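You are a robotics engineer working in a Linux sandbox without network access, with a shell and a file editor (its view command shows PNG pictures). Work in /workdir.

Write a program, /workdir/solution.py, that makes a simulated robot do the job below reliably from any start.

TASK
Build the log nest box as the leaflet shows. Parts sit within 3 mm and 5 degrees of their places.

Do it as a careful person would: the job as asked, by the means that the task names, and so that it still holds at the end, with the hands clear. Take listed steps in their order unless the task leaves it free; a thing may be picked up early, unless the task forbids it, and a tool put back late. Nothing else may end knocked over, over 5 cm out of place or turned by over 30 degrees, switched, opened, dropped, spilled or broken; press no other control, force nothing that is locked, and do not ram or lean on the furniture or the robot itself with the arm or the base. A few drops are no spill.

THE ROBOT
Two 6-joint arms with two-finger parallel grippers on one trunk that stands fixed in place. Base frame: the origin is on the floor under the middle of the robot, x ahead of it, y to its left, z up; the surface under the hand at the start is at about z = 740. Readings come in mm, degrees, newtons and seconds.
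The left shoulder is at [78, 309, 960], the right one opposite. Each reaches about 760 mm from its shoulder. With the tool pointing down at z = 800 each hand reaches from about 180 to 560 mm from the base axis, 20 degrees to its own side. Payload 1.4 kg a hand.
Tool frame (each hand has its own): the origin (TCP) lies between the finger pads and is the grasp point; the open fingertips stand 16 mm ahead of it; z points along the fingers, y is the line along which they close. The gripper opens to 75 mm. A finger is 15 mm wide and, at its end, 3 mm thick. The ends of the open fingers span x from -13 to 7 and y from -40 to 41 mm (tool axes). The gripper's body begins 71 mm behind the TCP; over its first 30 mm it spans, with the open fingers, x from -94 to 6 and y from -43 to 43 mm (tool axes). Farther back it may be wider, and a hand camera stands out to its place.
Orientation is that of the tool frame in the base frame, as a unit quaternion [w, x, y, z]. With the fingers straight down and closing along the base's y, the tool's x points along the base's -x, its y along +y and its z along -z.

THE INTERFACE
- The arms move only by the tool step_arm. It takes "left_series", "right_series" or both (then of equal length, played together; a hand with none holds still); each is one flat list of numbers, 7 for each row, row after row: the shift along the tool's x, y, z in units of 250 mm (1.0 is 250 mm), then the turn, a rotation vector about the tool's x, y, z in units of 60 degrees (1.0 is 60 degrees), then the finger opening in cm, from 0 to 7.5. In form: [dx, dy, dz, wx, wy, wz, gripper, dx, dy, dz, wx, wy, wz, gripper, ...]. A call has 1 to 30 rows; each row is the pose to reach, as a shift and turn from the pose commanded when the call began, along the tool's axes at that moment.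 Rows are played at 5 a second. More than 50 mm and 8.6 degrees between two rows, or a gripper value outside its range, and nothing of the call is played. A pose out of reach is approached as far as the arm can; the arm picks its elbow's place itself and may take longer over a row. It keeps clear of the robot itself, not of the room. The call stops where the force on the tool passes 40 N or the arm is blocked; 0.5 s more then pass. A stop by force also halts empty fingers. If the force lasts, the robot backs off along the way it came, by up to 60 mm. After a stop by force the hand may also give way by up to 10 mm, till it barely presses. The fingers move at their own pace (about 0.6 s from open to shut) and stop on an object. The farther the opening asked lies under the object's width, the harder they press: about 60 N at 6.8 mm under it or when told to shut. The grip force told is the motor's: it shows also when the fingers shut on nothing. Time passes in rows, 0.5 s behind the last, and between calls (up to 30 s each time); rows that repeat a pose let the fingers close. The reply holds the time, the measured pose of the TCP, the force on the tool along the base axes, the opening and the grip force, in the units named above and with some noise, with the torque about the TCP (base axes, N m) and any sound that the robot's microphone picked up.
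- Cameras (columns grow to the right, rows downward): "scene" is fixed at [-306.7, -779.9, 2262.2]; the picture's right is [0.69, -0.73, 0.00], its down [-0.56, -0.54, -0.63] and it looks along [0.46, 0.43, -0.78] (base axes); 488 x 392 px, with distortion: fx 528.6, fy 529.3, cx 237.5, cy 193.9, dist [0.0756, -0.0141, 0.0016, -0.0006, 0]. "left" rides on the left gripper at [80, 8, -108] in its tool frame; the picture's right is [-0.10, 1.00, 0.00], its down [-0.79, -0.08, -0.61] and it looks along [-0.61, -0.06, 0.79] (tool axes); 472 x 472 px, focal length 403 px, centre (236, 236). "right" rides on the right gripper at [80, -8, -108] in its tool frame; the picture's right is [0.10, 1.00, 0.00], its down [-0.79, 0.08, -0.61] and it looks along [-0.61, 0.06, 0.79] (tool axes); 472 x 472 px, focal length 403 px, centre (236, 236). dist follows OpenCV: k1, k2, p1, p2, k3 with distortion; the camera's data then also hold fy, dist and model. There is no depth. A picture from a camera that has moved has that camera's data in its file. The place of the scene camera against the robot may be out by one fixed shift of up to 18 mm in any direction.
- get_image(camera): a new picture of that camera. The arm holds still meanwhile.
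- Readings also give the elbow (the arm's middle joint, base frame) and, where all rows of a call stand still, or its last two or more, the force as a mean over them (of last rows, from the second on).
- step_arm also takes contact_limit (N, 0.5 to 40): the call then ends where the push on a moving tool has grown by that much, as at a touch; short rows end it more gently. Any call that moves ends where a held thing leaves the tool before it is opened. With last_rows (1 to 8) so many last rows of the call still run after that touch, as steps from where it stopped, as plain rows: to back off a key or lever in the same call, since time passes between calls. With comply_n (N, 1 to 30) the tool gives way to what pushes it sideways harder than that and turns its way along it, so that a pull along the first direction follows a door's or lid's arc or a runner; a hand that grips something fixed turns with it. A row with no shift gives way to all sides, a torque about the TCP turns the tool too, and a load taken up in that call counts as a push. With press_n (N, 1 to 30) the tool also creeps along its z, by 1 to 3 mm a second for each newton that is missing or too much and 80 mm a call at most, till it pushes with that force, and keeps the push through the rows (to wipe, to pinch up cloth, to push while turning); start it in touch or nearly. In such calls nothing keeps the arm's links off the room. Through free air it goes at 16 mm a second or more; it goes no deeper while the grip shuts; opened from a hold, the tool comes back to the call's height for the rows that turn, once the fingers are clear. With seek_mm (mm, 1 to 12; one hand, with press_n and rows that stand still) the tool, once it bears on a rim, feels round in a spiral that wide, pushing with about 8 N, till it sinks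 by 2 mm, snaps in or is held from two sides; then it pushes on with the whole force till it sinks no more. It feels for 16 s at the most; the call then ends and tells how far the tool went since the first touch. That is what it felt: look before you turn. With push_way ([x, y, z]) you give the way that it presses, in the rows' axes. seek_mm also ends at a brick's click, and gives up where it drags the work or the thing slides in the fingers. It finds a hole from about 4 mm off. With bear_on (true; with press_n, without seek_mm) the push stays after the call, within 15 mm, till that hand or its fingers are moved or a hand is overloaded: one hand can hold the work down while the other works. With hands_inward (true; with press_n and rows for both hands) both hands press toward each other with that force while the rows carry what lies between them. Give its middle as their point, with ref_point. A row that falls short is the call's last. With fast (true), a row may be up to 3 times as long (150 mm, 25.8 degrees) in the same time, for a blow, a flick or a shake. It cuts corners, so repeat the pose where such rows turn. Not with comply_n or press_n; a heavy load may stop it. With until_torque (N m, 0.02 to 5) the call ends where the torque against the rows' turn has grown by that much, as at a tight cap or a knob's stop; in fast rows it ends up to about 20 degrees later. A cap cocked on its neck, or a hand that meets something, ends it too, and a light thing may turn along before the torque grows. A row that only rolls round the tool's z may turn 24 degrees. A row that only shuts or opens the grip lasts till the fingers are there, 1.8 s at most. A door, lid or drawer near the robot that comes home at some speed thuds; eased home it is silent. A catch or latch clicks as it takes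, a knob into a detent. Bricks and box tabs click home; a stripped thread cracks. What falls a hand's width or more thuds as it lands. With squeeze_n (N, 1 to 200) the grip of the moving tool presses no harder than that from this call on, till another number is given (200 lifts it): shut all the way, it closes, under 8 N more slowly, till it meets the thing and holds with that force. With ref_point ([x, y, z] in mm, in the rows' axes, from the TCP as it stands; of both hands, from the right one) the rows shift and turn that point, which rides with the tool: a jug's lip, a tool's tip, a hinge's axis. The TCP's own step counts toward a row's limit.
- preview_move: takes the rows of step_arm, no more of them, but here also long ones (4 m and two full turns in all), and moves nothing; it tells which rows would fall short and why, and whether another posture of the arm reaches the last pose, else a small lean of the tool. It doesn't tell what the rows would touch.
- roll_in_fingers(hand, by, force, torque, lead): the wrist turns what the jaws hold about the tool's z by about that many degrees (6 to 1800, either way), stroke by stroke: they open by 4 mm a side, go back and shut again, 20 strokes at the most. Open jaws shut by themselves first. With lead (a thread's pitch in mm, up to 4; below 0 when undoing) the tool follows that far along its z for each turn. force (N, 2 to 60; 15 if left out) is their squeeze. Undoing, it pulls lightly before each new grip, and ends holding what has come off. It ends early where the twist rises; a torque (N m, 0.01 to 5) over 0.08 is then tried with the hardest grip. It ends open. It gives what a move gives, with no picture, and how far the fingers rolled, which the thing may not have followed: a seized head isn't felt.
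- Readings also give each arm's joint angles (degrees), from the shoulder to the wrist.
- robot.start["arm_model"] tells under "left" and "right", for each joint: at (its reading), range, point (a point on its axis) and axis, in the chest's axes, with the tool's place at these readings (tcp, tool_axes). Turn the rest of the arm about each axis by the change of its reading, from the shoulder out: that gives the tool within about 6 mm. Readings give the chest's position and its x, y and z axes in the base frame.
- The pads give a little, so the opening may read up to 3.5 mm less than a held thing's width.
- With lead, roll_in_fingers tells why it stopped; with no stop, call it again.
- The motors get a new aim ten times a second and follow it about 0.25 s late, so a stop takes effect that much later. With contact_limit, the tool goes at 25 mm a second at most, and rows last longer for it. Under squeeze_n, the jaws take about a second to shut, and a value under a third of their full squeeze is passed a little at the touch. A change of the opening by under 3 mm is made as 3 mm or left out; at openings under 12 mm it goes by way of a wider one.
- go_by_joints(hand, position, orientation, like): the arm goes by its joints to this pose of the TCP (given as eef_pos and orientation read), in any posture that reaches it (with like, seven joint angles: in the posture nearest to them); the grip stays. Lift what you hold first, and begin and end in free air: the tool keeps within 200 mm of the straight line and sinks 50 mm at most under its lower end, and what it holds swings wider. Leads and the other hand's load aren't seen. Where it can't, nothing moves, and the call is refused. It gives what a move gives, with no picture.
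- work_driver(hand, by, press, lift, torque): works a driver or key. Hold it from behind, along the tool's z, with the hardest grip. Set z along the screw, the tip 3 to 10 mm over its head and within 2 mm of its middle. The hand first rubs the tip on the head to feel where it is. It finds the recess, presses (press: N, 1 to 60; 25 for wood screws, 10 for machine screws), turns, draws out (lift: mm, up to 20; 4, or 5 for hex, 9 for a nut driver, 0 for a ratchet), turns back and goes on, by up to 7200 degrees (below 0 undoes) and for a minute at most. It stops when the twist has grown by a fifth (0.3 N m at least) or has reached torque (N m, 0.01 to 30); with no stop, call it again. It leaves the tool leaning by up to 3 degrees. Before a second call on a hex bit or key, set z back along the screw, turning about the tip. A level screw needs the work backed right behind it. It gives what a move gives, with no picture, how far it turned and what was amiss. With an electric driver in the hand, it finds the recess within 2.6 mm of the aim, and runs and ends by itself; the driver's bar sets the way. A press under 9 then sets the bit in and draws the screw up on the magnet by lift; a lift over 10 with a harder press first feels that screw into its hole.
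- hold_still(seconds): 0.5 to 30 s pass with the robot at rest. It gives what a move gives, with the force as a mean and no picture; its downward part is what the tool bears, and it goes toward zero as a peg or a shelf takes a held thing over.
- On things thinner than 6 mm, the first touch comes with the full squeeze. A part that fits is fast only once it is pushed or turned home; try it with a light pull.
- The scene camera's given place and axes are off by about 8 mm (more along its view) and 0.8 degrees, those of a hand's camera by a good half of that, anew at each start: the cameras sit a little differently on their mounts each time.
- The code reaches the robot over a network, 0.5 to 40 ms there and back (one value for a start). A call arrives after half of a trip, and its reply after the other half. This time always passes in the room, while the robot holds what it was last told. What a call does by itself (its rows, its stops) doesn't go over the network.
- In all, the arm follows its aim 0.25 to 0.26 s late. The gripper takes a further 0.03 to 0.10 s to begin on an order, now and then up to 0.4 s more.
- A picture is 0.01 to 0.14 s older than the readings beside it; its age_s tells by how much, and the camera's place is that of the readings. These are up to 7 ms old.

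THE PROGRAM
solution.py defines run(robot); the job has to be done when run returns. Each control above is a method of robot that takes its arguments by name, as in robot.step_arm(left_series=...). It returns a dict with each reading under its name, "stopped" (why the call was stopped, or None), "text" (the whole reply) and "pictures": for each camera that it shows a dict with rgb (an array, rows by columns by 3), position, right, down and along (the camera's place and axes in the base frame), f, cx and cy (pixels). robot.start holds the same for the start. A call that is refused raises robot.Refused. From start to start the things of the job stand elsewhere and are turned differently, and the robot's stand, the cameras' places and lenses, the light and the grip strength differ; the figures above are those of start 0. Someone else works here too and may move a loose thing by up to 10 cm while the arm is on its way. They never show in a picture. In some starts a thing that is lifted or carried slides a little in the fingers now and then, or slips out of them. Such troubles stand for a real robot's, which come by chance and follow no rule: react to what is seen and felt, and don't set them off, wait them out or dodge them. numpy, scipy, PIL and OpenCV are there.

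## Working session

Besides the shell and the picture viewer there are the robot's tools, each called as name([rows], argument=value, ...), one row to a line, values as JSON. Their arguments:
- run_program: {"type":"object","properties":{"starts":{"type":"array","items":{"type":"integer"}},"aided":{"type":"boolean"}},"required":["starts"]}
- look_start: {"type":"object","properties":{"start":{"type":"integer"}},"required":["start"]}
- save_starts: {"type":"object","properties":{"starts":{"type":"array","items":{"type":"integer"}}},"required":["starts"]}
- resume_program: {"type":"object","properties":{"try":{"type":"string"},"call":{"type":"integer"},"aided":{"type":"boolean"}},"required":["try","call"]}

Start 0 reads:
clock: 0.0
left_eef_pos: [281.0, 435.6, 991.7]
left_orientation: [-0.001, -0.003, 1.0, 0.006]
left_ft_force: [-0.4, 0.6, 0.0]
left_ft_torque: [0.02, -0.02, -0.03]
left_gripper_width: 75.1
left_gripper_force: 0.1
left_joint angles: [-26.8, 5.4, 0.0, 96.2, 78.1, 90.6, -26.5]
left_elbow: [99.9, 320.0, 1222.7]
right_eef_pos: [349.3, -181.5, 960.1]
right_orientation: [-0.002, -0.002, 1.0, 0.003]
right_ft_force: [0.3, -0.2, -0.2]
right_ft_torque: [-0.01, 0.01, 0.01]
right_gripper_width: 75.1
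right_gripper_force: 0.1
right_joint angles: [19.4, 18.1, 0.0, 88.1, 73.9, 89.5, 19.2]
right_elbow: [156.0, -266.0, 1211.1]
chest position: [-0.1, 0.1, 960.1]
chest axes: [[1.0, -0.0004, 0.0], [0.0004, 1.0, 0.0], [0.0, 0.0, 1.0]]
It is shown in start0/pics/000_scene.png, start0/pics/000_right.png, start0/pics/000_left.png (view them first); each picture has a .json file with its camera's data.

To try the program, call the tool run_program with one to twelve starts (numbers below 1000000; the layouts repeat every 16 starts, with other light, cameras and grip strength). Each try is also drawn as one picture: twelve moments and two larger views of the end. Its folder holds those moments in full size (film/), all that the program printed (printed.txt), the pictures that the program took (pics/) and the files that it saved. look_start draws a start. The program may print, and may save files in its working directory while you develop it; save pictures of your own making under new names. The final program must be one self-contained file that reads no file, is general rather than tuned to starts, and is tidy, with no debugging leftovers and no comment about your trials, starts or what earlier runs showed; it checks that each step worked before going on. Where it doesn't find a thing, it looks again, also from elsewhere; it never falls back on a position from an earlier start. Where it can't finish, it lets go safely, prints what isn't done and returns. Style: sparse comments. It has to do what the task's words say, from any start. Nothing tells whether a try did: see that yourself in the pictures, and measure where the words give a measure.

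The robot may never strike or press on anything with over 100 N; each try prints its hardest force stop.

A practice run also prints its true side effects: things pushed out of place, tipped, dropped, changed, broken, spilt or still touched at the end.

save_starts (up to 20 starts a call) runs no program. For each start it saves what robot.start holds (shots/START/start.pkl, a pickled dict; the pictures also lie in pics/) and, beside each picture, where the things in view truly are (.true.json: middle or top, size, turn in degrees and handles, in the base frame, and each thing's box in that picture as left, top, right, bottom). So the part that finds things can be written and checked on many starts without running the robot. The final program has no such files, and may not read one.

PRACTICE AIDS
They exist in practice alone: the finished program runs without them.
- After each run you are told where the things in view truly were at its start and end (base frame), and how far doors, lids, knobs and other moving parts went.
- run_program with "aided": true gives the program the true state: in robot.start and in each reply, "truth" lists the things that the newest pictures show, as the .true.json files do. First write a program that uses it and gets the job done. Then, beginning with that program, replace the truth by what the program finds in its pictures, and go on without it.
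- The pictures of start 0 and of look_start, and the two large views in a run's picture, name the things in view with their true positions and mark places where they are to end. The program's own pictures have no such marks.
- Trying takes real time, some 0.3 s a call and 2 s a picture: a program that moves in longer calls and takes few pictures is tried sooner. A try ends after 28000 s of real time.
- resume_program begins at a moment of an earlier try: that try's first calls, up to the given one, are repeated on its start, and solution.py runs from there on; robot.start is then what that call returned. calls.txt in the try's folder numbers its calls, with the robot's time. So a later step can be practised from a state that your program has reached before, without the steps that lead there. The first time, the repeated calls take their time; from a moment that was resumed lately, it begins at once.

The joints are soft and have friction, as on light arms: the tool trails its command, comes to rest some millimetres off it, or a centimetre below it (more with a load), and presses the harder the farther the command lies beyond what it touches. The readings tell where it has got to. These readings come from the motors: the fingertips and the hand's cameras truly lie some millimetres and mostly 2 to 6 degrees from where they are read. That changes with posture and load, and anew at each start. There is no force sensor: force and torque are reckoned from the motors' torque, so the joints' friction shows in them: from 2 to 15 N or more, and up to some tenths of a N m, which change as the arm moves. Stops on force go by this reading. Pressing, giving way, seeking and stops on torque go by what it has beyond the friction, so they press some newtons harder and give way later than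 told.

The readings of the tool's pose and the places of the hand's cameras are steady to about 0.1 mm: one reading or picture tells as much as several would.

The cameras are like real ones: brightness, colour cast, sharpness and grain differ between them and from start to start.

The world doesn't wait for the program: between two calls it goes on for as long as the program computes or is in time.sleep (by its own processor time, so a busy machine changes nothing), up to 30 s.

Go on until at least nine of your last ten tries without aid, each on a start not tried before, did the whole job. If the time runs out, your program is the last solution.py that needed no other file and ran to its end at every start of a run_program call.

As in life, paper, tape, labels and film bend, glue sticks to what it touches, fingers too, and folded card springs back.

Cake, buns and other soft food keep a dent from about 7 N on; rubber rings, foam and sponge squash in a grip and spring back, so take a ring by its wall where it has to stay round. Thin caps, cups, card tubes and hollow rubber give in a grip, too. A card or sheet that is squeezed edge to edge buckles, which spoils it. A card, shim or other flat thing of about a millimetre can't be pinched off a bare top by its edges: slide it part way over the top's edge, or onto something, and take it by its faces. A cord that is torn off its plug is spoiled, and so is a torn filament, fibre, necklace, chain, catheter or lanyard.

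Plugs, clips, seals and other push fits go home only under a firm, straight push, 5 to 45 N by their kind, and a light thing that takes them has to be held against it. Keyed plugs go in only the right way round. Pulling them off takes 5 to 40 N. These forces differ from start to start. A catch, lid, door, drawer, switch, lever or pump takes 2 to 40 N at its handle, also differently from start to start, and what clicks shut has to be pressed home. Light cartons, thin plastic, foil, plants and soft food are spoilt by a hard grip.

```bash
cd /workdir; ls -laR . | head -50; for f in start0/pics/*.json; do echo $f; cat $f; echo; done; nproc; free -g; python3 -c "import sys,numpy,scipy,cv2,PIL;print(sys.version,numpy.__version__,scipy.__version__,cv2.__version__)"
```

```text
.:
total 16
drwxr-xr-x  4 agent agent 4096 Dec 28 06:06 .
drwxr-xr-x 22 root  root  4096 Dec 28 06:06 ..
drwxr-xr-x  2 agent agent 4096 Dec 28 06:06 pics
drwxr-xr-x  3 agent agent 4096 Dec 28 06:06 start0

./pics:
total 8
drwxr-xr-x 2 agent agent 4096 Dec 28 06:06 .
drwxr-xr-x 4 agent agent 4096 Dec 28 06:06 ..

./start0:
total 12
drwxr-xr-x 3 agent agent 4096 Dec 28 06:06 .
drwxr-xr-x 4 agent agent 4096 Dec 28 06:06 ..
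drwxr-xr-x 2 agent agent 4096 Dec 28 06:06 pics

./start0/pics:
total 924
drwxr-xr-x 2 agent agent   4096 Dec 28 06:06 .
drwxr-xr-x 3 agent agent   4096 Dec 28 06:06 ..
-rw-r--r-- 1 agent agent    194 Jan  1  1970 000_left.json
-rw-r--r-- 1 agent agent 293859 Jan  1  1970 000_left.png
-rw-r--r-- 1 agent agent    196 Jan  1  1970 000_right.json
-rw-r--r-- 1 agent agent 290120 Jan  1  1970 000_right.png
-rw-r--r-- 1 agent agent    277 Jan  1  1970 000_scene.json
-rw-r--r-- 1 agent agent 338876 Jan  1  1970 000_scene.png
start0/pics/000_left.json
{"position": [201.0, 441.1, 1100.1], "right": [0.093, 0.9956, 0.0104], "down": [0.7889, -0.08, 0.6094], "along": [0.6075, -0.0484, -0.7928], "f": 402.7, "cx": 236.0, "cy": 236.0, "age_s": 0.047}
start0/pics/000_right.json
{"position": [269.6, -190.3, 1067.8], "right": [-0.1002, 0.9949, 0.0071], "down": [0.7885, 0.075, 0.6103], "along": [0.6067, 0.0667, -0.7921], "f": 402.7, "cx": 236.0, "cy": 236.0, "age_s": 0.048}
start0/pics/000_scene.json
{"position": [-306.7, -779.9, 2262.2], "right": [0.6883, -0.7254, 0.0], "down": [-0.5646, -0.5357, -0.6279], "along": [0.4555, 0.4322, -0.7783], "f": 528.6, "cx": 237.5, "cy": 193.9, "fy": 529.3, "dist": [0.0756, -0.0141, 0.0016, -0.0006, 0], "model": "radial", "age_s": 0.035}
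2
               total        used        free      shared  buff/cache   available
Mem:               3           0           3           0           0           3
Swap:              0           0           0
3.13.15 (main, Aug  5 2026, 12:25:43) [GCC 15.3.0] 2.3.5 1.16.1 4.12.0
```

View /workdir/start0/pics/000_scene.png

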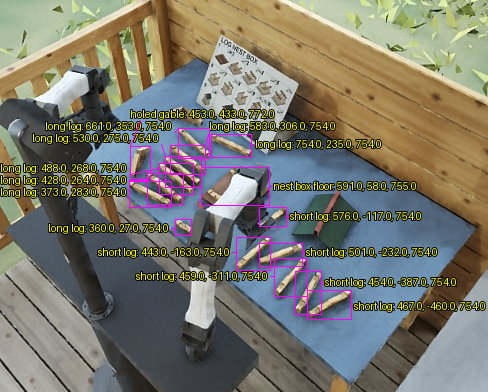

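View /workdir/start0/pics/000_right.png

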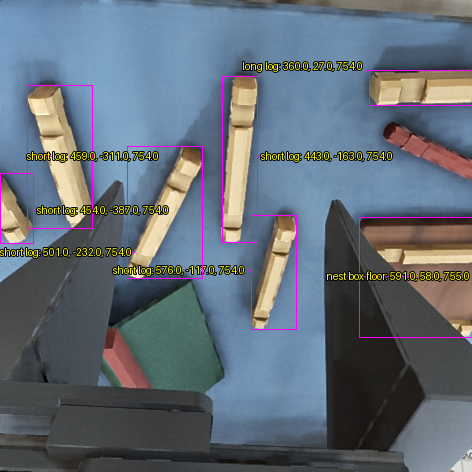

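View /workdir/start0/pics/000_left.png

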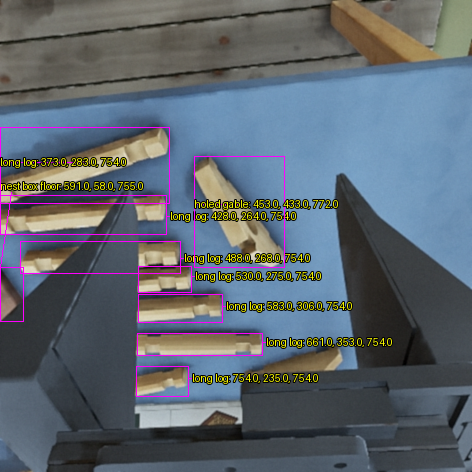

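save_starts(starts=[0,1,2,3,4,5,6,7,8,9,10,11,12,13,14,15])

```text
shots/0: start.pkl, pics/000_scene.true.json, pics/000_right.true.json, pics/000_left.true.json
shots/1: start.pkl, pics/000_scene.true.json, pics/000_right.true.json, pics/000_left.true.json
shots/2: start.pkl, pics/000_scene.true.json, pics/000_right.true.json, pics/000_left.true.json
shots/3: start.pkl, pics/000_scene.true.json, pics/000_right.true.json, pics/000_left.true.json
shots/4: start.pkl, pics/000_scene.true.json, pics/000_right.true.json, pics/000_left.true.json
shots/5: start.pkl, pics/000_scene.true.json, pics/000_right.true.json, pics/000_left.true.json
shots/6: start.pkl, pics/000_scene.true.json, pics/000_right.true.json, pics/000_left.true.json
shots/7: start.pkl, pics/000_scene.true.json, pics/000_right.true.json, pics/000_left.true.json
shots/8: start.pkl, pics/000_scene.true.json, pics/000_right.true.json, pics/000_left.true.json
shots/9: start.pkl, pics/000_scene.true.json, pics/000_right.true.json, pics/000_left.true.json
shots/10: start.pkl, pics/000_scene.true.json, pics/000_right.true.json, pics/000_left.true.json
shots/11: start.pkl, pics/000_scene.true.json, pics/000_right.true.json, pics/000_left.true.json
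shots/12: start.pkl, pics/000_scene.true.json, pics/000_right.true.json, pics/000_left.true.json
shots/13: start.pkl, pics/000_scene.true.json, pics/000_right.true.json, pics/000_left.true.json
shots/14: start.pkl, pics/000_scene.true.json, pics/000_right.true.json, pics/000_left.true.json
shots/15: start.pkl, pics/000_scene.true.json, pics/000_right.true.json, pics/000_left.true.json
```

look_start(start=1)

```text
clock: 0.0
left_eef_pos: [292.2, 412.8, 957.8]
left_orientation: [-0.005, -0.001, 1.0, 0.005]
left_ft_force: [-0.7, -0.5, -0.4]
left_ft_torque: [0.02, 0.01, -0.01]
left_gripper_width: 75.0
left_gripper_force: 0.1
left_joint angles: [-21.8, 6.2, 0.0, 103.2, 70.9, 90.8, -21.6]
left_elbow: [104.9, 317.9, 1222.0]
right_eef_pos: [348.1, -241.2, 959.6]
right_orientation: [0.002, -0.001, 1.0, 0.005]
right_ft_force: [1.2, 0.6, 0.4]
right_ft_torque: [-0.05, -0.02, -0.01]
right_gripper_width: 75.0
right_gripper_force: 0.0
right_joint angles: [9.8, 14.2, 0.0, 93.3, 72.3, 89.5, 9.7]
right_elbow: [143.1, -286.0, 1215.9]
chest position: [0.1, 0.0, 960.1]
chest axes: [[1.0, -0.0004, 0.0], [0.0004, 1.0, 0.0], [0.0, 0.0, 1.0]]
pictures: runs/002_start1/pics/000_scene.png, runs/002_start1/pics/000_right.png, runs/002_start1/pics/000_left.png
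```

View /workdir/runs/002_start1/pics/000_scene.png

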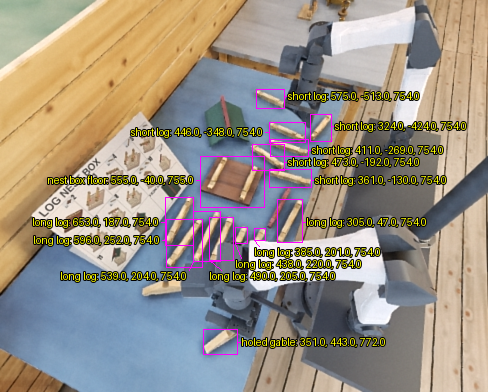

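```bash
cd /workdir; ls -R shots/0 runs; cat shots/0/pics/000_scene.true.json; python3 -c "
import pickle
s=pickle.load(open('shots/0/start.pkl','rb'))
for k,v in s.items():
    if k=='pictures':
        for c,p in v.items(): print(c,{a:(b if a!='rgb' else b.shape) for a,b in p.items()})
    else: print(k,':',v)
"
```

```text
runs:
002_start1

runs/002_start1:
pics

runs/002_start1/pics:
000_left.json
000_left.png
000_right.json
000_right.png
000_scene.json
000_scene.png

shots/0:
pics
start.pkl

shots/0/pics:
000_left.json
000_left.png
000_left.true.json
000_right.json
000_right.png
000_right.true.json
000_scene.json
000_scene.png
000_scene.true.json
{"time_s": 0.0, "things": [{"name": "nest box floor", "centre": [591.0, 58.0, 755.0], "size": [170.0, 190.0, 30.0], "yaw": 94.0, "tilt": 0, "foot_top_z": [740.0, 770.0], "box": [201, 167, 269, 205]}, {"name": "long log", "centre": [373.0, 283.0, 754.0], "size": [175.0, 18.0, 28.0], "yaw": -78.0, "tilt": 0, "foot_top_z": [740.0, 768.0], "box": [129, 181, 171, 207]}, {"name": "long log", "centre": [428.0, 264.0, 754.0], "size": [175.0, 18.0, 28.0], "yaw": -90.0, "tilt": 0, "foot_top_z": [740.0, 768.0], "box": [147, 173, 183, 204]}, {"name": "short log", "centre": [576.0, -117.0, 754.0], "size": [150.0, 18.0, 28.0], "yaw": -5.0, "tilt": 0, "foot_top_z": [740.0, 768.0], "box": [259, 207, 286, 226]}, {"name": "short log", "centre": [443.0, -163.0, 754.0], "size": [150.0, 18.0, 28.0], "yaw": -1.0, "tilt": 0, "foot_top_z": [740.0, 768.0], "box": [236, 237, 270, 270]}, {"name": "long log", "centre": [488.0, 268.0, 754.0], "size": [175.0, 18.0, 28.0], "yaw": -92.0, "tilt": 0, "foot_top_z": [740.0, 768.0], "box": [159, 163, 193, 194]}, {"name": "long log", "centre": [530.0, 275.0, 754.0], "size": [175.0, 18.0, 28.0], "yaw": -91.0, "tilt":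 0, "foot_top_z": [740.0, 768.0], "box": [165, 156, 201, 187]}, {"name": "short log", "centre": [501.0, -232.0, 754.0], "size": [150.0, 18.0, 28.0], "yaw": -24.0, "tilt": 0, "foot_top_z": [740.0, 768.0], "box": [259, 243, 302, 266]}, {"name": "short log", "centre": [467.0, -460.0, 754.0], "size": [150.0, 18.0, 28.0], "yaw": 163.0, "tilt": 0, "foot_top_z": [740.0, 768.0], "box": [307, 290, 351, 319]}, {"name": "long log", "centre": [583.0, 306.0, 754.0], "size": [175.0, 18.0, 28.0], "yaw": -91.0, "tilt": 0, "foot_top_z": [740.0, 768.0], "box": [170, 145, 205, 174]}, {"name": "long log", "centre": [754.0, 235.0, 754.0], "size": [175.0, 18.0, 28.0], "yaw": 102.0, "tilt": 0, "foot_top_z": [740.0, 768.0], "box": [211, 134, 251, 157]}, {"name": "short log", "centre": [459.0, -311.0, 754.0], "size": [150.0, 18.0, 28.0], "yaw": 4.0, "tilt": 0, "foot_top_z": [740.0, 768.0], "box": [274, 258, 307, 296]}, {"name": "short log", "centre": [454.0, -387.0, 754.0], "size": [150.0, 18.0, 28.0], "yaw": 13.0, "tilt": 0, "foot_top_z": [740.0, 768.0], "box": [295, 271, 321, 314]}, {"name": "long log", "centre": [661.0, 353.0, 754.0], "size": [175.0, 18.0, 28.0], "yaw": -96.0, "tilt": 0, "foot_top_z": [740.0, 768.0], "box": [178, 128, 209, 158]}, {"name": "long log", "centre": [360.0, 27.0, 754.0], "size": [175.0, 18.0, 28.0], "yaw": -85.0, "tilt": 0, "foot_top_z": [740.0, 768.0], "box": [175, 219, 191, 235]}, {"name": "holed gable", "centre": [453.0, 433.0, 772.0], "size": [150.0, 18.0, 64.0], "yaw": 28.0, "tilt": 0, "foot_top_z": [740.0, 804.0], "box": [130, 146, 150, 178]}]}stopped : None
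text : clock: 0.0
left_eef_pos: [281.0, 435.6, 991.7]
left_orientation: [-0.001, -0.003, 1.0, 0.006]
left_ft_force: [-0.4, 0.6, 0.0]
left_ft_torque: [0.02, -0.02, -0.03]
left_gripper_width: 75.1
left_gripper_force: 0.1
left_joint angles: [-26.8, 5.4, 0.0, 96.2, 78.1, 90.6, -26.5]
left_elbow: [99.9, 320.0, 1222.7]
right_eef_pos: [349.3, -181.5, 960.1]
right_orientation: [-0.002, -0.002, 1.0, 0.003]
right_ft_force: [0.3, -0.2, -0.2]
right_ft_torque: [-0.01, 0.01, 0.01]
right_gripper_width: 75.1
right_gripper_force: 0.1
right_joint angles: [19.4, 18.1, 0.0, 88.1, 73.9, 89.5, 19.2]
right_elbow: [156.0, -266.0, 1211.1]
chest position: [-0.1, 0.1, 960.1]
chest axes: [[1.0, -0.0004, 0.0], [0.0004, 1.0, 0.0], [0.0, 0.0, 1.0]]
clock : 0.0
left_eef_pos : [281.0, 435.6, 991.7]
left_orientation : [-0.001, -0.003, 1.0, 0.006]
left_ft_force : [-0.4, 0.6, 0.0]
left_ft_torque : [0.02, -0.02, -0.03]
left_gripper_width : 75.1
left_gripper_force : 0.1
left_joint angles : [-26.8, 5.4, 0.0, 96.2, 78.1, 90.6, -26.5]
left_elbow : [99.9, 320.0, 1222.7]
right_eef_pos : [349.3, -181.5, 960.1]
right_orientation : [-0.002, -0.002, 1.0, 0.003]
right_ft_force : [0.3, -0.2, -0.2]
right_ft_torque : [-0.01, 0.01, 0.01]
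right_gripper_width : 75.1
right_gripper_force : 0.1
right_joint angles : [19.4, 18.1, 0.0, 88.1, 73.9, 89.5, 19.2]
right_elbow : [156.0, -266.0, 1211.1]
chest position : [-0.1, 0.1, 960.1]
chest axes : [[1.0, -0.0004, 0.0], [0.0004, 1.0, 0.0], [0.0, 0.0, 1.0]]
scene {'position': array([-306.7, -779.9, 2262.2]), 'right': array([ 0.6883, -0.7254,  0.    ]), 'down': array([-0.5646, -0.5357, -0.6279]), 'along': array([ 0.4555,  0.4322, -0.7783]), 'f': 528.6, 'cx': 237.5, 'cy': 193.9, 'fy': 529.3, 'dist': array([ 0.0756, -0.0141,  0.0016, -0.0006,  0.    ]), 'model': 'radial', 'age_s': 0.035, 'rgb': (392, 488, 3)}
right {'position': array([ 269.6, -190.3, 1067.8]), 'right': array([-0.1002,  0.9949,  0.0071]), 'down': array([0.7885, 0.075 , 0.6103]), 'along': array([ 0.6067,  0.0667, -0.7921]), 'f': 402.7, 'cx': 236.0, 'cy': 236.0, 'age_s': 0.048, 'rgb': (472, 472, 3)}
left {'position': array([ 201. ,  441.1, 1100.1]), 'right': array([0.093 , 0.9956, 0.0104]), 'down': array([ 0.7889, -0.08  ,  0.6094]), 'along': array([ 0.6075, -0.0484, -0.7928]), 'f': 402.7, 'cx': 236.0, 'cy': 236.0, 'age_s': 0.047, 'rgb': (472, 472, 3)}
arm_model : {'left': {'at': [-26.82, 5.44, 0.0, 96.25, 78.14, 90.65, -26.53], 'range': [[-148.0, 173.0], [-88.0, 118.0], [0.0, 0.0], [2.0, 175.0], [-88.0, 88.0], [2.0, 178.0], [-118.0, 118.0]], 'point': [[60.0, 300.0, -40.9], [77.9, 309.0, 0.0], [77.9, 309.0, 0.0], [100.2, 320.3, 262.8], [325.2, 434.0, 271.9], [360.6, 452.0, 198.0], [325.3, 434.6, 162.6]], 'axis': [[0.0, 0.0, -1.0], [-0.4512, 0.8924, 0.0], [0.0, 0.0, 0.0], [-0.4512, 0.8924, 0.0], [-0.4512, 0.8924, 0.0], [0.8924, 0.4512, 0.003], [0.0025, -0.0114, 0.9999]], 'slides': [False, False, False, False, False, False, False], 'tcp': [280.9, 435.8, 31.7], 'tool_axes': [[-1.0, -0.0051, 0.0024], [-0.005,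 0.9999, 0.0114], [-0.0025, 0.0114, -0.9999]]}, 'right': {'at': [19.39, 18.1, 0.0, 88.06, 73.86, 89.54, 19.2], 'range': [[-148.0, 173.0], [-88.0, 118.0], [0.0, 0.0], [2.0, 175.0], [-88.0, 88.0], [2.0, 178.0], [-118.0, 118.0]], 'point': [[60.0, -300.0, -40.9], [78.9, -293.3, 0.0], [78.9, -293.3, 0.0], [156.2, -266.1, 250.9], [393.9, -182.5, 240.4], [431.2, -169.4, 166.4], [393.8, -182.2, 131.1]], 'axis': [[0.0, 0.0, 1.0], [-0.332, 0.9433, 0.0], [0.0, 0.0, 0.0], [-0.332, 0.9433, 0.0], [-0.332, 0.9433, 0.0], [-0.9433, -0.332, 0.0003], [-0.003, 0.0075, -1.0]], 'slides': [False, False, False, False, False, False, False], 'tcp': [349.4, -181.4, 0.2], 'tool_axes': [[-1.0, -0.0034, 0.003], [-0.0033, 1.0, 0.0075], [-0.003, 0.0075, -1.0]]}}
```

```bash
cd /workdir; mkdir -p v; cat > mont.py <<'E'
import pickle,cv2,numpy as np
ims=[]
for s in range(16):
    d=pickle.load(open(f'shots/{s}/start.pkl','rb'))
    p=d['pictures']['scene']; print(s,p['position'],p['f'],p['rgb'].shape,d['pictures']['left']['f'],d['pictures']['left']['rgb'].shape, d['chest position'],d['left_eef_pos'],d['right_eef_pos'])
    im=cv2.resize(p['rgb'][...,::-1],(976,784),interpolation=cv2.INTER_CUBIC)
    cv2.putText(im,str(s),(10,40),0,1.2,(0,0,255),2)
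    ims.append(im)
for k in range(4):
    a=ims[4*k:4*k+4]
    cv2.imwrite(f'v/m{k}.png',np.vstack([np.hstack(a[:2]),np.hstack(a[2:])]))
E
python3 mont.py
```

```text
0 [-306.7 -779.9 2262.2] 528.6 (392, 488, 3) 402.7 (472, 472, 3) [-0.1, 0.1, 960.1] [281.0, 435.6, 991.7] [349.3, -181.5, 960.1]
1 [ 284.1  565.9 1669.4] 302.1 (392, 488, 3) 402.7 (472, 472, 3) [0.1, 0.0, 960.1] [292.2, 412.8, 957.8] [348.1, -241.2, 959.6]
2 [  72.6 -885.5 1980.3] 492.7 (392, 488, 3) 402.7 (472, 472, 3) [0.1, -0.1, 960.1] [310.3, 373.0, 958.5] [259.3, -295.7, 986.0]
3 [-422.3 1302.9 1936.5] 528.6 (392, 488, 3) 402.7 (472, 472, 3) [0.1, 0.1, 960.0] [275.0, 448.3, 957.6] [307.9, -125.7, 959.7]
4 [ 386.7  787.1 1529.6] 352.7 (392, 488, 3) 402.7 (472, 472, 3) [0.1, -0.1, 959.9] [280.6, 440.1, 960.3] [350.9, -180.5, 960.5]
5 [ -10.6 1035.8 2314.3] 528.6 (392, 488, 3) 402.7 (472, 472, 3) [0.1, -0.1, 960.1] [296.4, 405.2, 958.1] [279.8, -182.2, 1013.0]
6 [-180.1  432.2 1645.2] 342.4 (392, 488, 3) 402.7 (472, 472, 3) [0.2, -0.0, 960.2] [272.5, -10.6, 961.7] [304.7, -411.1, 959.9]
7 [ 139.4  428.3 1710.4] 395.3 (392, 488, 3) 402.7 (472, 472, 3) [-0.0, 0.0, 960.1] [307.7, 381.4, 959.4] [307.2, -246.0, 1019.9]
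8 [ -153.6 -1761.9  2230.8] 528.6 (392, 488, 3) 402.7 (472, 472, 3) [-0.0, 0.1, 959.8] [301.1, 389.4, 958.9] [306.2, -331.0, 959.2]
9 [ -306.8 -1607.6  2321.6] 528.6 (392, 488, 3) 402.7 (472, 472, 3) [-0.0, -0.2, 960.2] [303.3, 384.0, 956.6] [316.9, -340.0, 959.2]
10 [ -101.  -1483.5  1805.8] 528.6 (392, 488, 3) 402.7 (472, 472, 3) [-0.0, 0.1, 960.1] [290.7, 419.3, 993.6] [332.8, -273.6, 959.6]
11 [-632.6 -918.8 1881.1] 528.6 (392, 488, 3) 402.7 (472, 472, 3) [0.1, -0.0, 960.0] [272.5, 452.7, 958.5] [254.0, -471.2, 1021.7]
12 [-437.2 1121.  1913.3] 528.6 (392, 488, 3) 402.7 (472, 472, 3) [-0.1, -0.0, 960.1] [299.7, 396.0, 958.8] [323.8, -304.7, 1020.4]
13 [ -82.8 1018.2 1543.6] 528.6 (392, 488, 3) 402.7 (472, 472, 3) [0.2, 0.0, 959.9] [276.2, 445.5, 957.8] [304.4, -133.3, 980.4]
14 [-182.2 -365.7 1563.5] 429.7 (392, 488, 3) 402.7 (472, 472, 3) [0.2, 0.1, 960.0] [239.9, 488.5, 1016.8] [317.8, -103.8, 959.8]
15 [  35.3 -819.4 1861.7] 472.0 (392, 488, 3) 402.7 (472, 472, 3) [0.2, 0.1, 960.0] [270.5, 453.5, 1010.3] [354.3, -174.5, 959.5]
```

View /workdir/v/m0.png

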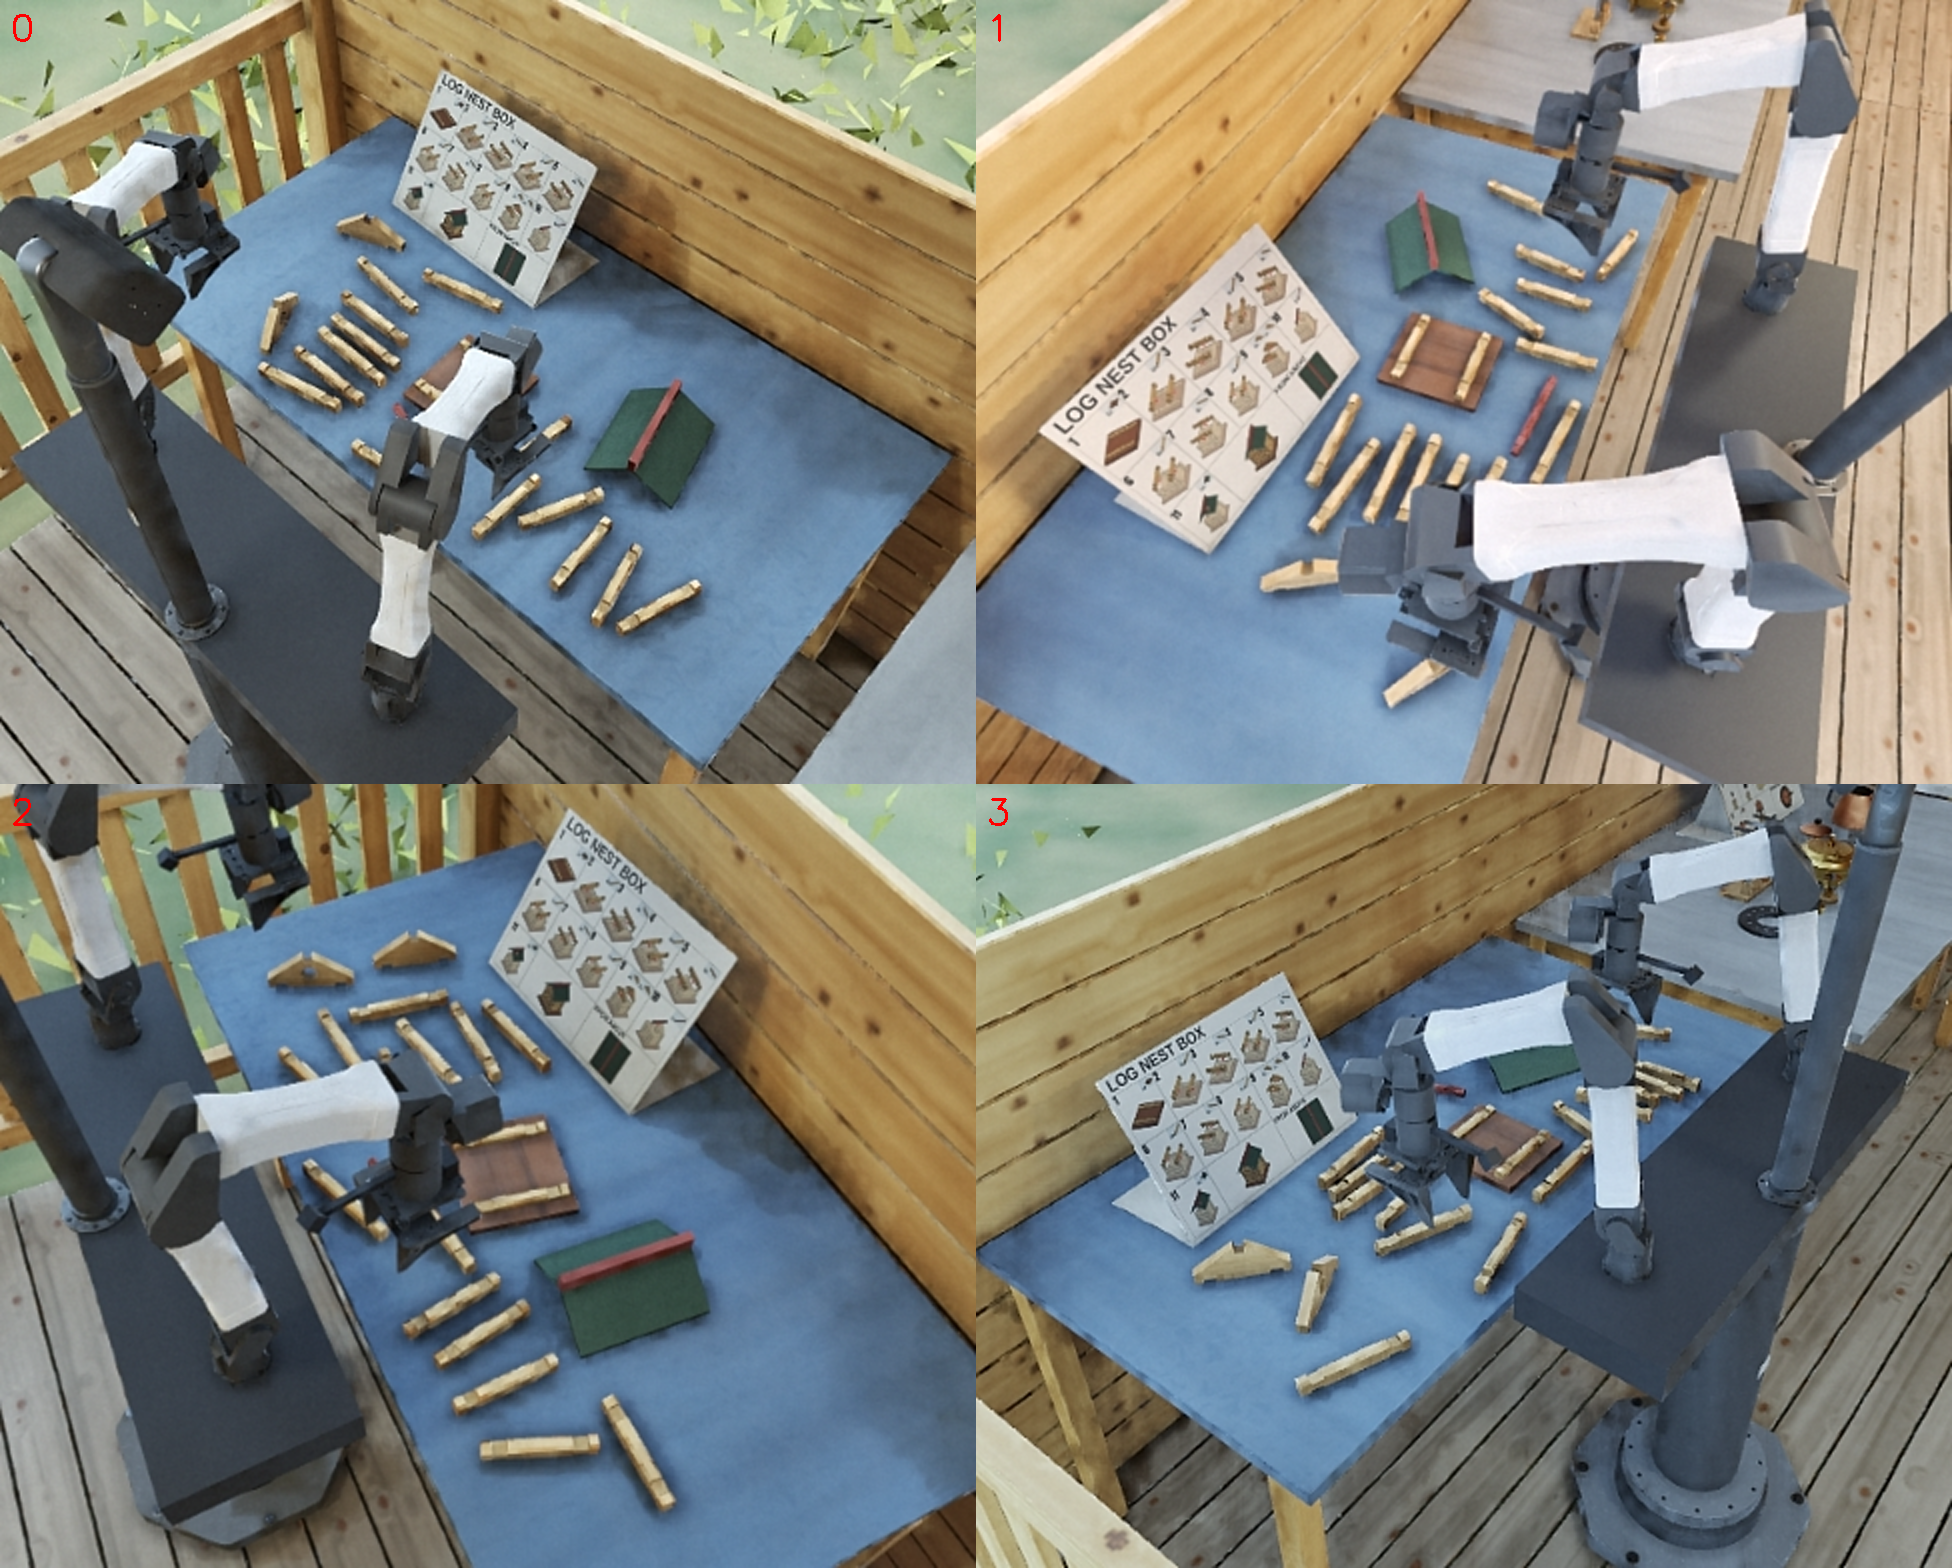

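View /workdir/v/m1.png

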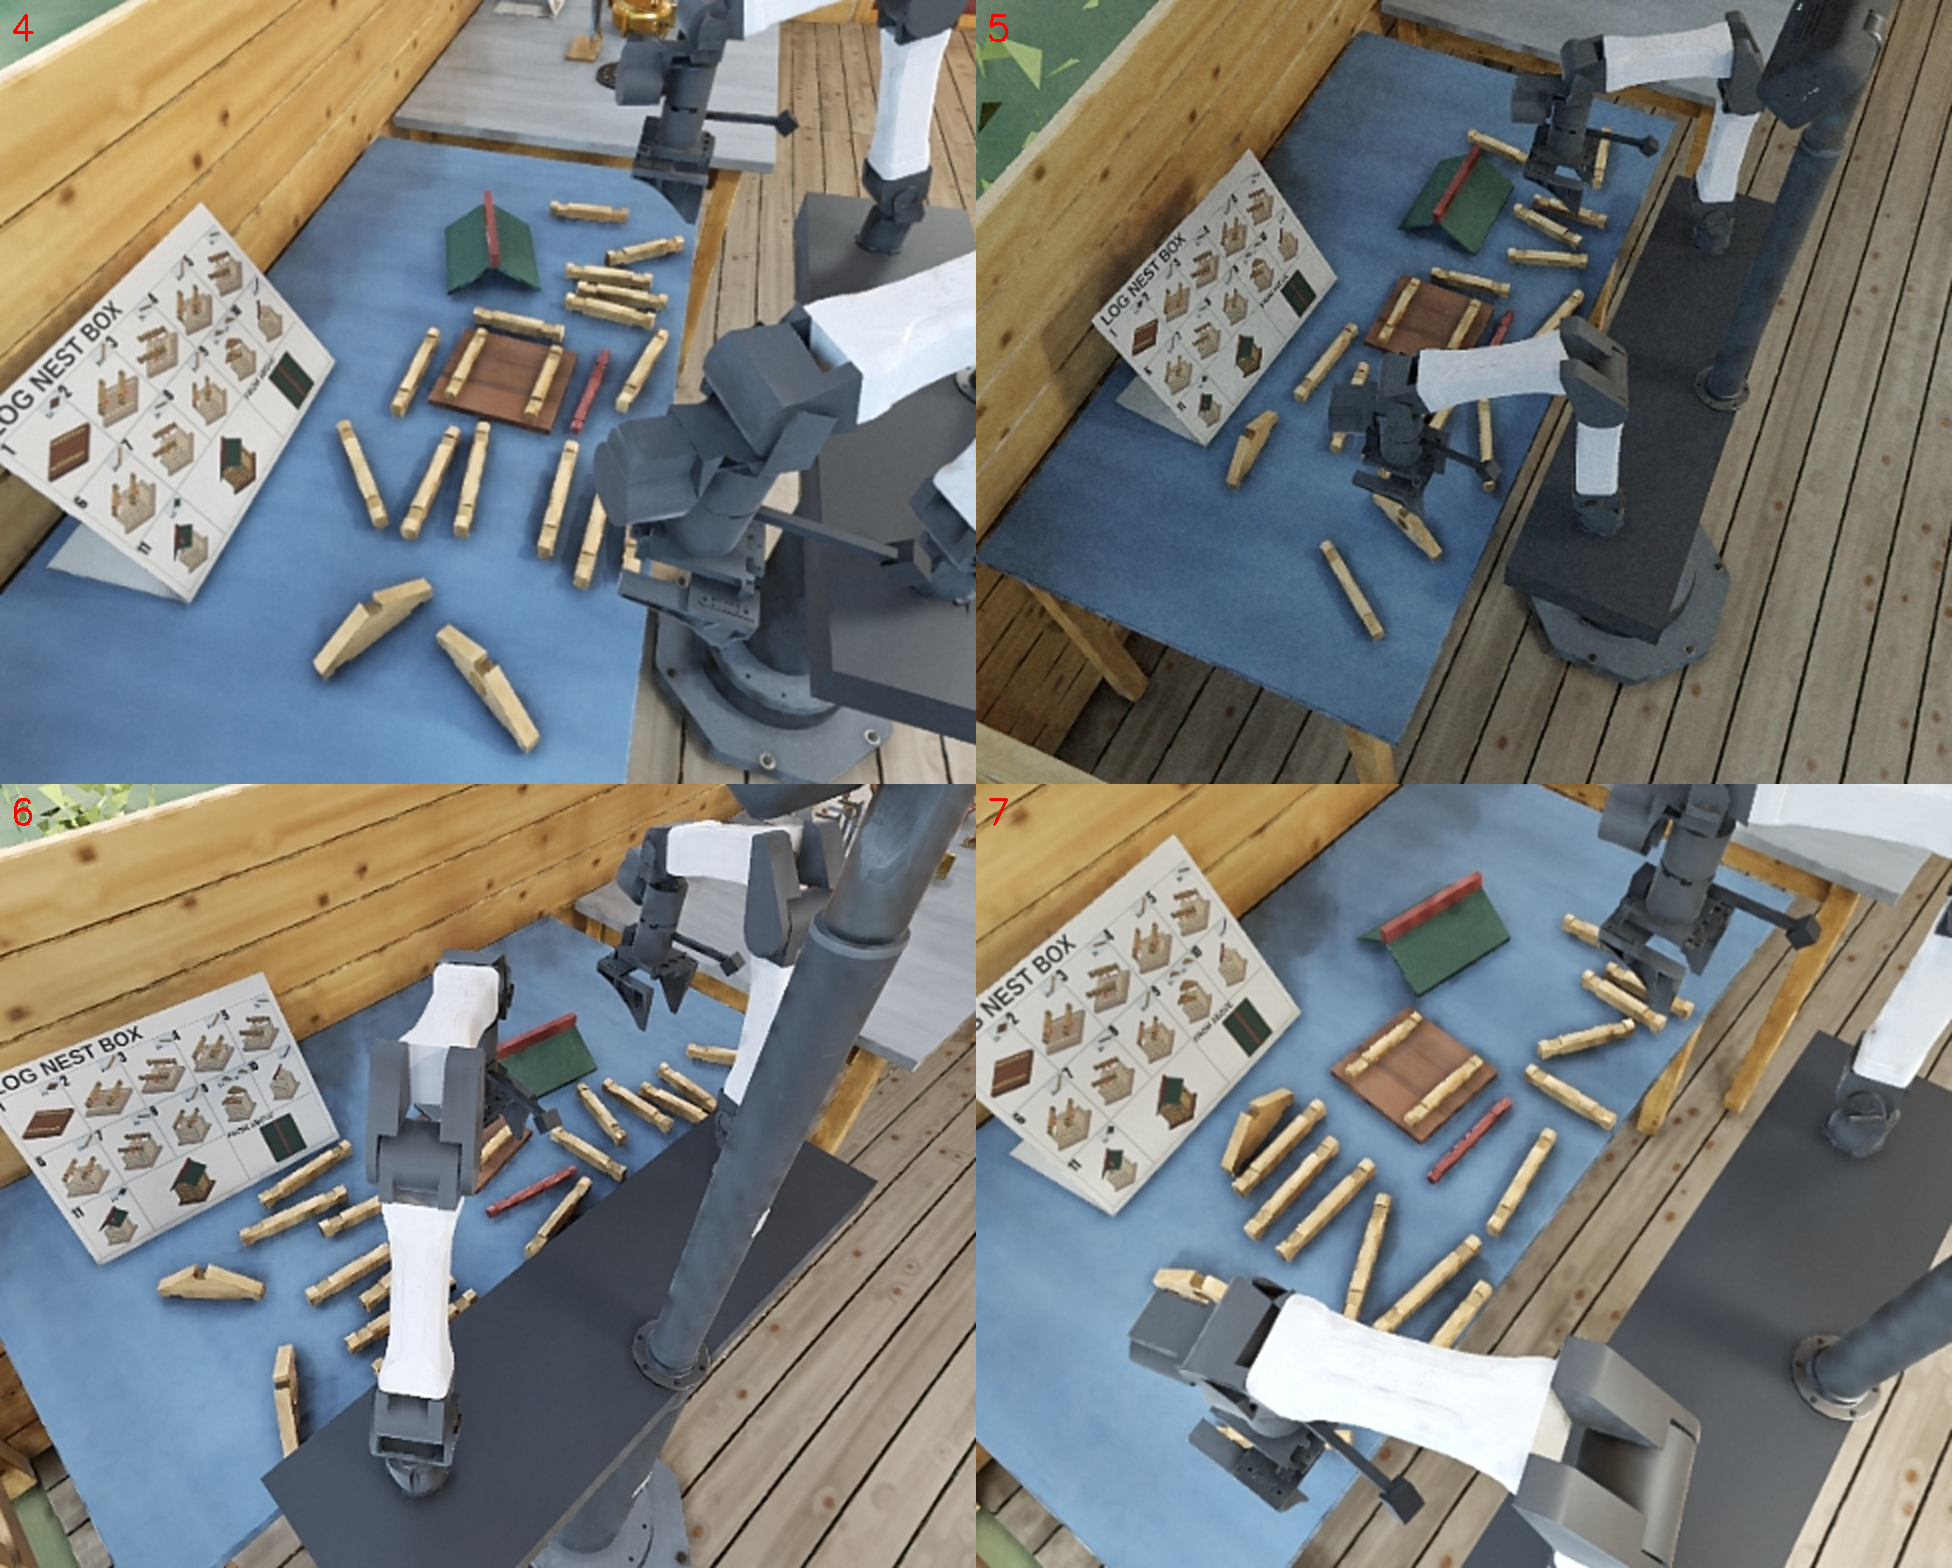

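```bash
cd /workdir; python3 -c "
import json,glob
for s in range(16):
    T={}
    for c in ['scene','left','right']:
        for t in json.load(open(f'shots/{s}/pics/000_{c}.true.json'))['things']:
            T[(t['name'],tuple(t.get('centre',t.get('top',[0]))))]=t
    print('---',s)
    line={}
    for k in sorted(T):
        t=T[k]
        line.setdefault(t['name']+str(t.get('size')),[]).append('(%d,%d,%d|%d)'%(*t['centre'],t['yaw']))
    for k,v in line.items(): print(' ',k,' '.join(v))
"
```

```text
--- 0
  holed gable[150.0, 18.0, 64.0] (453,433,772|28)
  long log[175.0, 18.0, 28.0] (360,27,754|-85) (373,283,754|-78) (428,264,754|-90) (488,268,754|-92) (530,275,754|-91) (583,306,754|-91) (661,353,754|-96) (754,235,754|102)
  nest box floor[170.0, 190.0, 30.0] (591,58,755|94)
  short log[150.0, 18.0, 28.0] (443,-163,754|-1) (454,-387,754|13) (459,-311,754|4) (467,-460,754|163) (501,-232,754|-24) (576,-117,754|-5)
--- 1
  holed gable[150.0, 18.0, 64.0] (351,443,772|-127)
  long log[175.0, 18.0, 28.0] (305,47,754|-96) (314,244,754|-109) (385,201,754|-96) (438,220,754|-91) (490,205,754|-87) (539,204,754|-88) (596,252,754|-96) (653,187,754|93)
  nest box floor[170.0, 190.0, 30.0] (555,-40,755|-88)
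  short log[150.0, 18.0, 28.0] (324,-424,754|-103) (361,-130,754|3) (411,-269,754|-1) (446,-348,754|-9) (473,-192,754|-20) (575,-513,754|168)
--- 2
  holed gable[150.0, 18.0, 64.0] (398,404,772|-23)
  long log[175.0, 18.0, 28.0] (275,-66,754|-70) (316,169,754|-73) (390,222,754|-86) (437,94,754|-93) (510,271,754|171) (511,144,754|100) (595,140,754|-92) (662,123,754|100)
  nest box floor[170.0, 190.0, 30.0] (523,-124,755|168)
  short log[150.0, 18.0, 28.0] (345,-297,754|7) (358,-528,754|-22) (359,-433,754|0) (363,-355,754|-172) (384,-182,754|98) (467,-586,754|-91)
--- 3
  holed gable[150.0, 18.0, 64.0] (453,539,772|115)
  long log[175.0, 18.0, 28.0] (281,296,754|-76) (313,609,754|69) (314,65,754|91) (411,332,754|-111) (486,279,754|95) (547,307,754|-93) (586,275,754|89) (632,264,754|-85)
  nest box floor[170.0, 190.0, 30.0] (455,78,755|-90)
  short log[150.0, 18.0, 28.0] (325,-304,754|5) (338,-260,754|1) (348,-157,754|8) (358,-67,754|-16) (362,-218,754|-2) (453,-407,754|24)
--- 4
  holed gable[150.0, 18.0, 64.0] (478,498,772|-35)
  long log[175.0, 18.0, 28.0] (350,242,754|-87) (374,-27,754|76) (396,267,754|-93) (450,241,754|-91) (568,241,754|-84) (619,262,754|-92) (709,71,754|90) (716,275,754|-50)
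  nest box floor[170.0, 190.0, 30.0] (575,44,755|-93)
  short log[150.0, 18.0, 28.0] (410,-337,754|35) (431,-196,754|0) (445,-151,754|-6) (462,-245,754|2) (530,-439,754|4) (584,-78,754|176)
--- 5
  holed gable[150.0, 18.0, 64.0] (350,384,772|-24)
  long log[175.0, 18.0, 28.0] (271,-88,754|-104) (290,190,754|-64) (381,210,754|-92) (383,520,754|-35) (422,229,754|-93) (462,213,754|89) (535,219,754|-80) (615,151,754|-97)
  nest box floor[170.0, 190.0, 30.0] (480,0,755|-90)
  short log[150.0, 18.0, 28.0] (328,-523,754|102) (336,-230,754|17) (338,-360,754|1) (365,-306,754|167) (449,-118,754|7) (526,-464,754|171)
--- 6
  holed gable[150.0, 18.0, 64.0] (269,358,772|-28)
  long log[175.0, 18.0, 28.0] (218,166,754|-92) (230,-116,754|-78) (266,173,754|-96) (321,118,754|-86) (370,172,754|-95) (451,91,754|-100) (522,189,754|-101) (584,126,754|-88)
  nest box floor[170.0, 190.0, 30.0] (471,-122,755|-79)
  short log[150.0, 18.0, 28.0] (259,-460,754|-174) (269,-511,754|-6) (279,-640,754|31) (292,-254,754|4) (312,-408,754|-1) (341,-343,754|-19)
--- 7
  holed gable[150.0, 18.0, 64.0] (606,319,772|-163)
  long log[175.0, 18.0, 28.0] (330,190,754|-91) (378,-54,754|-83) (388,144,754|-99) (417,397,754|34) (478,160,754|-66) (566,138,754|-92) (627,140,754|-88) (684,103,754|-89)
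  nest box floor[170.0, 190.0, 30.0] (616,-115,755|-96)
  plain gable[150.0, 18.0, 64.0] (730,101,772|-82)
  short log[150.0, 18.0, 28.0] (402,-212,754|-2) (413,-457,754|0) (434,-415,754|-6) (440,-318,754|-127) (527,-510,754|0)
--- 8
  holed gable[150.0, 18.0, 64.0] (341,303,772|61)
  long log[175.0, 18.0, 28.0] (305,127,754|-85) (380,125,754|-91) (381,14,754|-1) (427,132,754|-93) (523,306,754|-78) (542,90,754|-106) (609,159,754|-94) (677,219,754|86)
  nest box floor[170.0, 190.0, 30.0] (534,-110,755|-95)
  short log[150.0, 18.0, 28.0] (284,-440,754|-89) (381,-296,754|-1) (384,-353,754|-1) (386,-495,754|1) (406,-401,754|-8) (450,-235,754|6)
--- 9
  holed gable[150.0, 18.0, 64.0] (307,428,772|-157)
  long log[175.0, 18.0, 28.0] (233,-75,754|-91) (283,145,754|-95) (328,199,754|-91) (384,225,754|-89) (424,60,754|1) (430,175,754|-89) (611,37,754|88)
  nest box floor[170.0, 190.0, 30.0] (451,-80,755|-93)
  plain gable[150.0, 18.0, 64.0] (497,378,772|-124)
  short log[150.0, 18.0, 28.0] (198,159,754|89) (284,-304,754|-6) (286,-359,754|-7) (289,-260,754|-2) (315,-428,754|-165) (379,-512,754|-163)
--- 10
  holed gable[150.0, 18.0, 64.0] (463,367,772|103)
  long log[175.0, 18.0, 28.0] (276,-115,754|-88) (289,194,754|-90) (327,170,754|-92) (372,142,754|-95) (418,165,754|-89) (472,143,754|-85) (547,186,754|-101) (597,254,754|-89)
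  nest box floor[170.0, 190.0, 30.0] (480,-50,755|-90)
  short log[150.0, 18.0, 28.0] (338,-169,754|-85) (349,-305,754|0) (364,-522,754|123) (381,-407,754|-14) (385,-352,754|-2) (649,-19,754|-79)
--- 11
  holed gable[150.0, 18.0, 64.0] (546,437,772|-5)
  long log[175.0, 18.0, 28.0] (316,61,754|-80) (339,258,754|79) (358,453,754|102) (434,282,754|-93) (490,270,754|-92) (579,276,754|-88) (627,280,754|-84) (694,244,754|79)
  nest box floor[170.0, 190.0, 30.0] (543,66,755|-89)
  short log[150.0, 18.0, 28.0] (377,-251,754|-11) (388,-197,754|3) (391,-155,754|-4) (396,-110,754|-4) (413,-425,754|-150) (525,-170,754|-112)
--- 12
  holed gable[150.0, 18.0, 64.0] (409,373,772|96)
  long log[175.0, 18.0, 28.0] (327,242,754|86) (332,-53,754|-86) (384,153,754|-88) (433,183,754|-84) (488,141,754|-94) (491,-85,754|111) (569,341,754|144) (594,172,754|-140)
  nest box floor[170.0, 190.0, 30.0] (656,-115,755|96)
  short log[150.0, 18.0, 28.0] (364,-504,754|136) (364,-376,754|-22) (397,-257,754|-5) (405,-206,754|1) (409,-304,754|-1) (493,-436,754|78)
--- 13
  holed gable[150.0, 18.0, 64.0] (408,465,772|-67)
  long log[175.0, 18.0, 28.0] (332,22,754|-95) (336,281,754|-89) (383,264,754|-91) (435,272,754|-93) (479,268,754|-89) (524,260,754|-93) (594,271,754|-99) (678,232,754|-110)
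  nest box floor[170.0, 190.0, 30.0] (492,62,755|-96)
  short log[150.0, 18.0, 28.0] (409,-160,754|1) (410,-208,754|8) (412,-316,754|-3) (414,-101,754|-3) (417,-263,754|9) (527,-401,754|13)
--- 14
  holed gable[150.0, 18.0, 64.0] (221,543,772|62)
  long log[175.0, 18.0, 28.0] (209,78,754|-93) (242,326,754|-104) (299,308,754|-92) (301,441,754|-180) (373,519,754|6) (375,328,754|-90) (433,291,754|82) (527,321,754|-122)
  nest box floor[170.0, 190.0, 30.0] (430,100,755|-90)
  short log[150.0, 18.0, 28.0] (275,-211,754|-180) (277,-107,754|-11) (306,-58,754|179) (316,-165,754|8) (332,-313,754|29) (403,-16,754|-3)
--- 15
  holed gable[150.0, 18.0, 64.0] (439,500,772|162)
  long log[175.0, 18.0, 28.0] (358,354,754|-96) (364,67,754|-84) (417,294,754|-81) (479,328,754|-85) (531,299,754|-97) (619,333,754|-78) (725,328,754|-85) (729,118,754|87)
  nest box floor[170.0, 190.0, 30.0] (567,91,755|-84)
  short log[150.0, 18.0, 28.0] (417,-55,754|-6) (437,-116,754|-8) (440,-405,754|-148) (452,-211,754|4) (453,-260,754|6) (473,-319,754|9)
```

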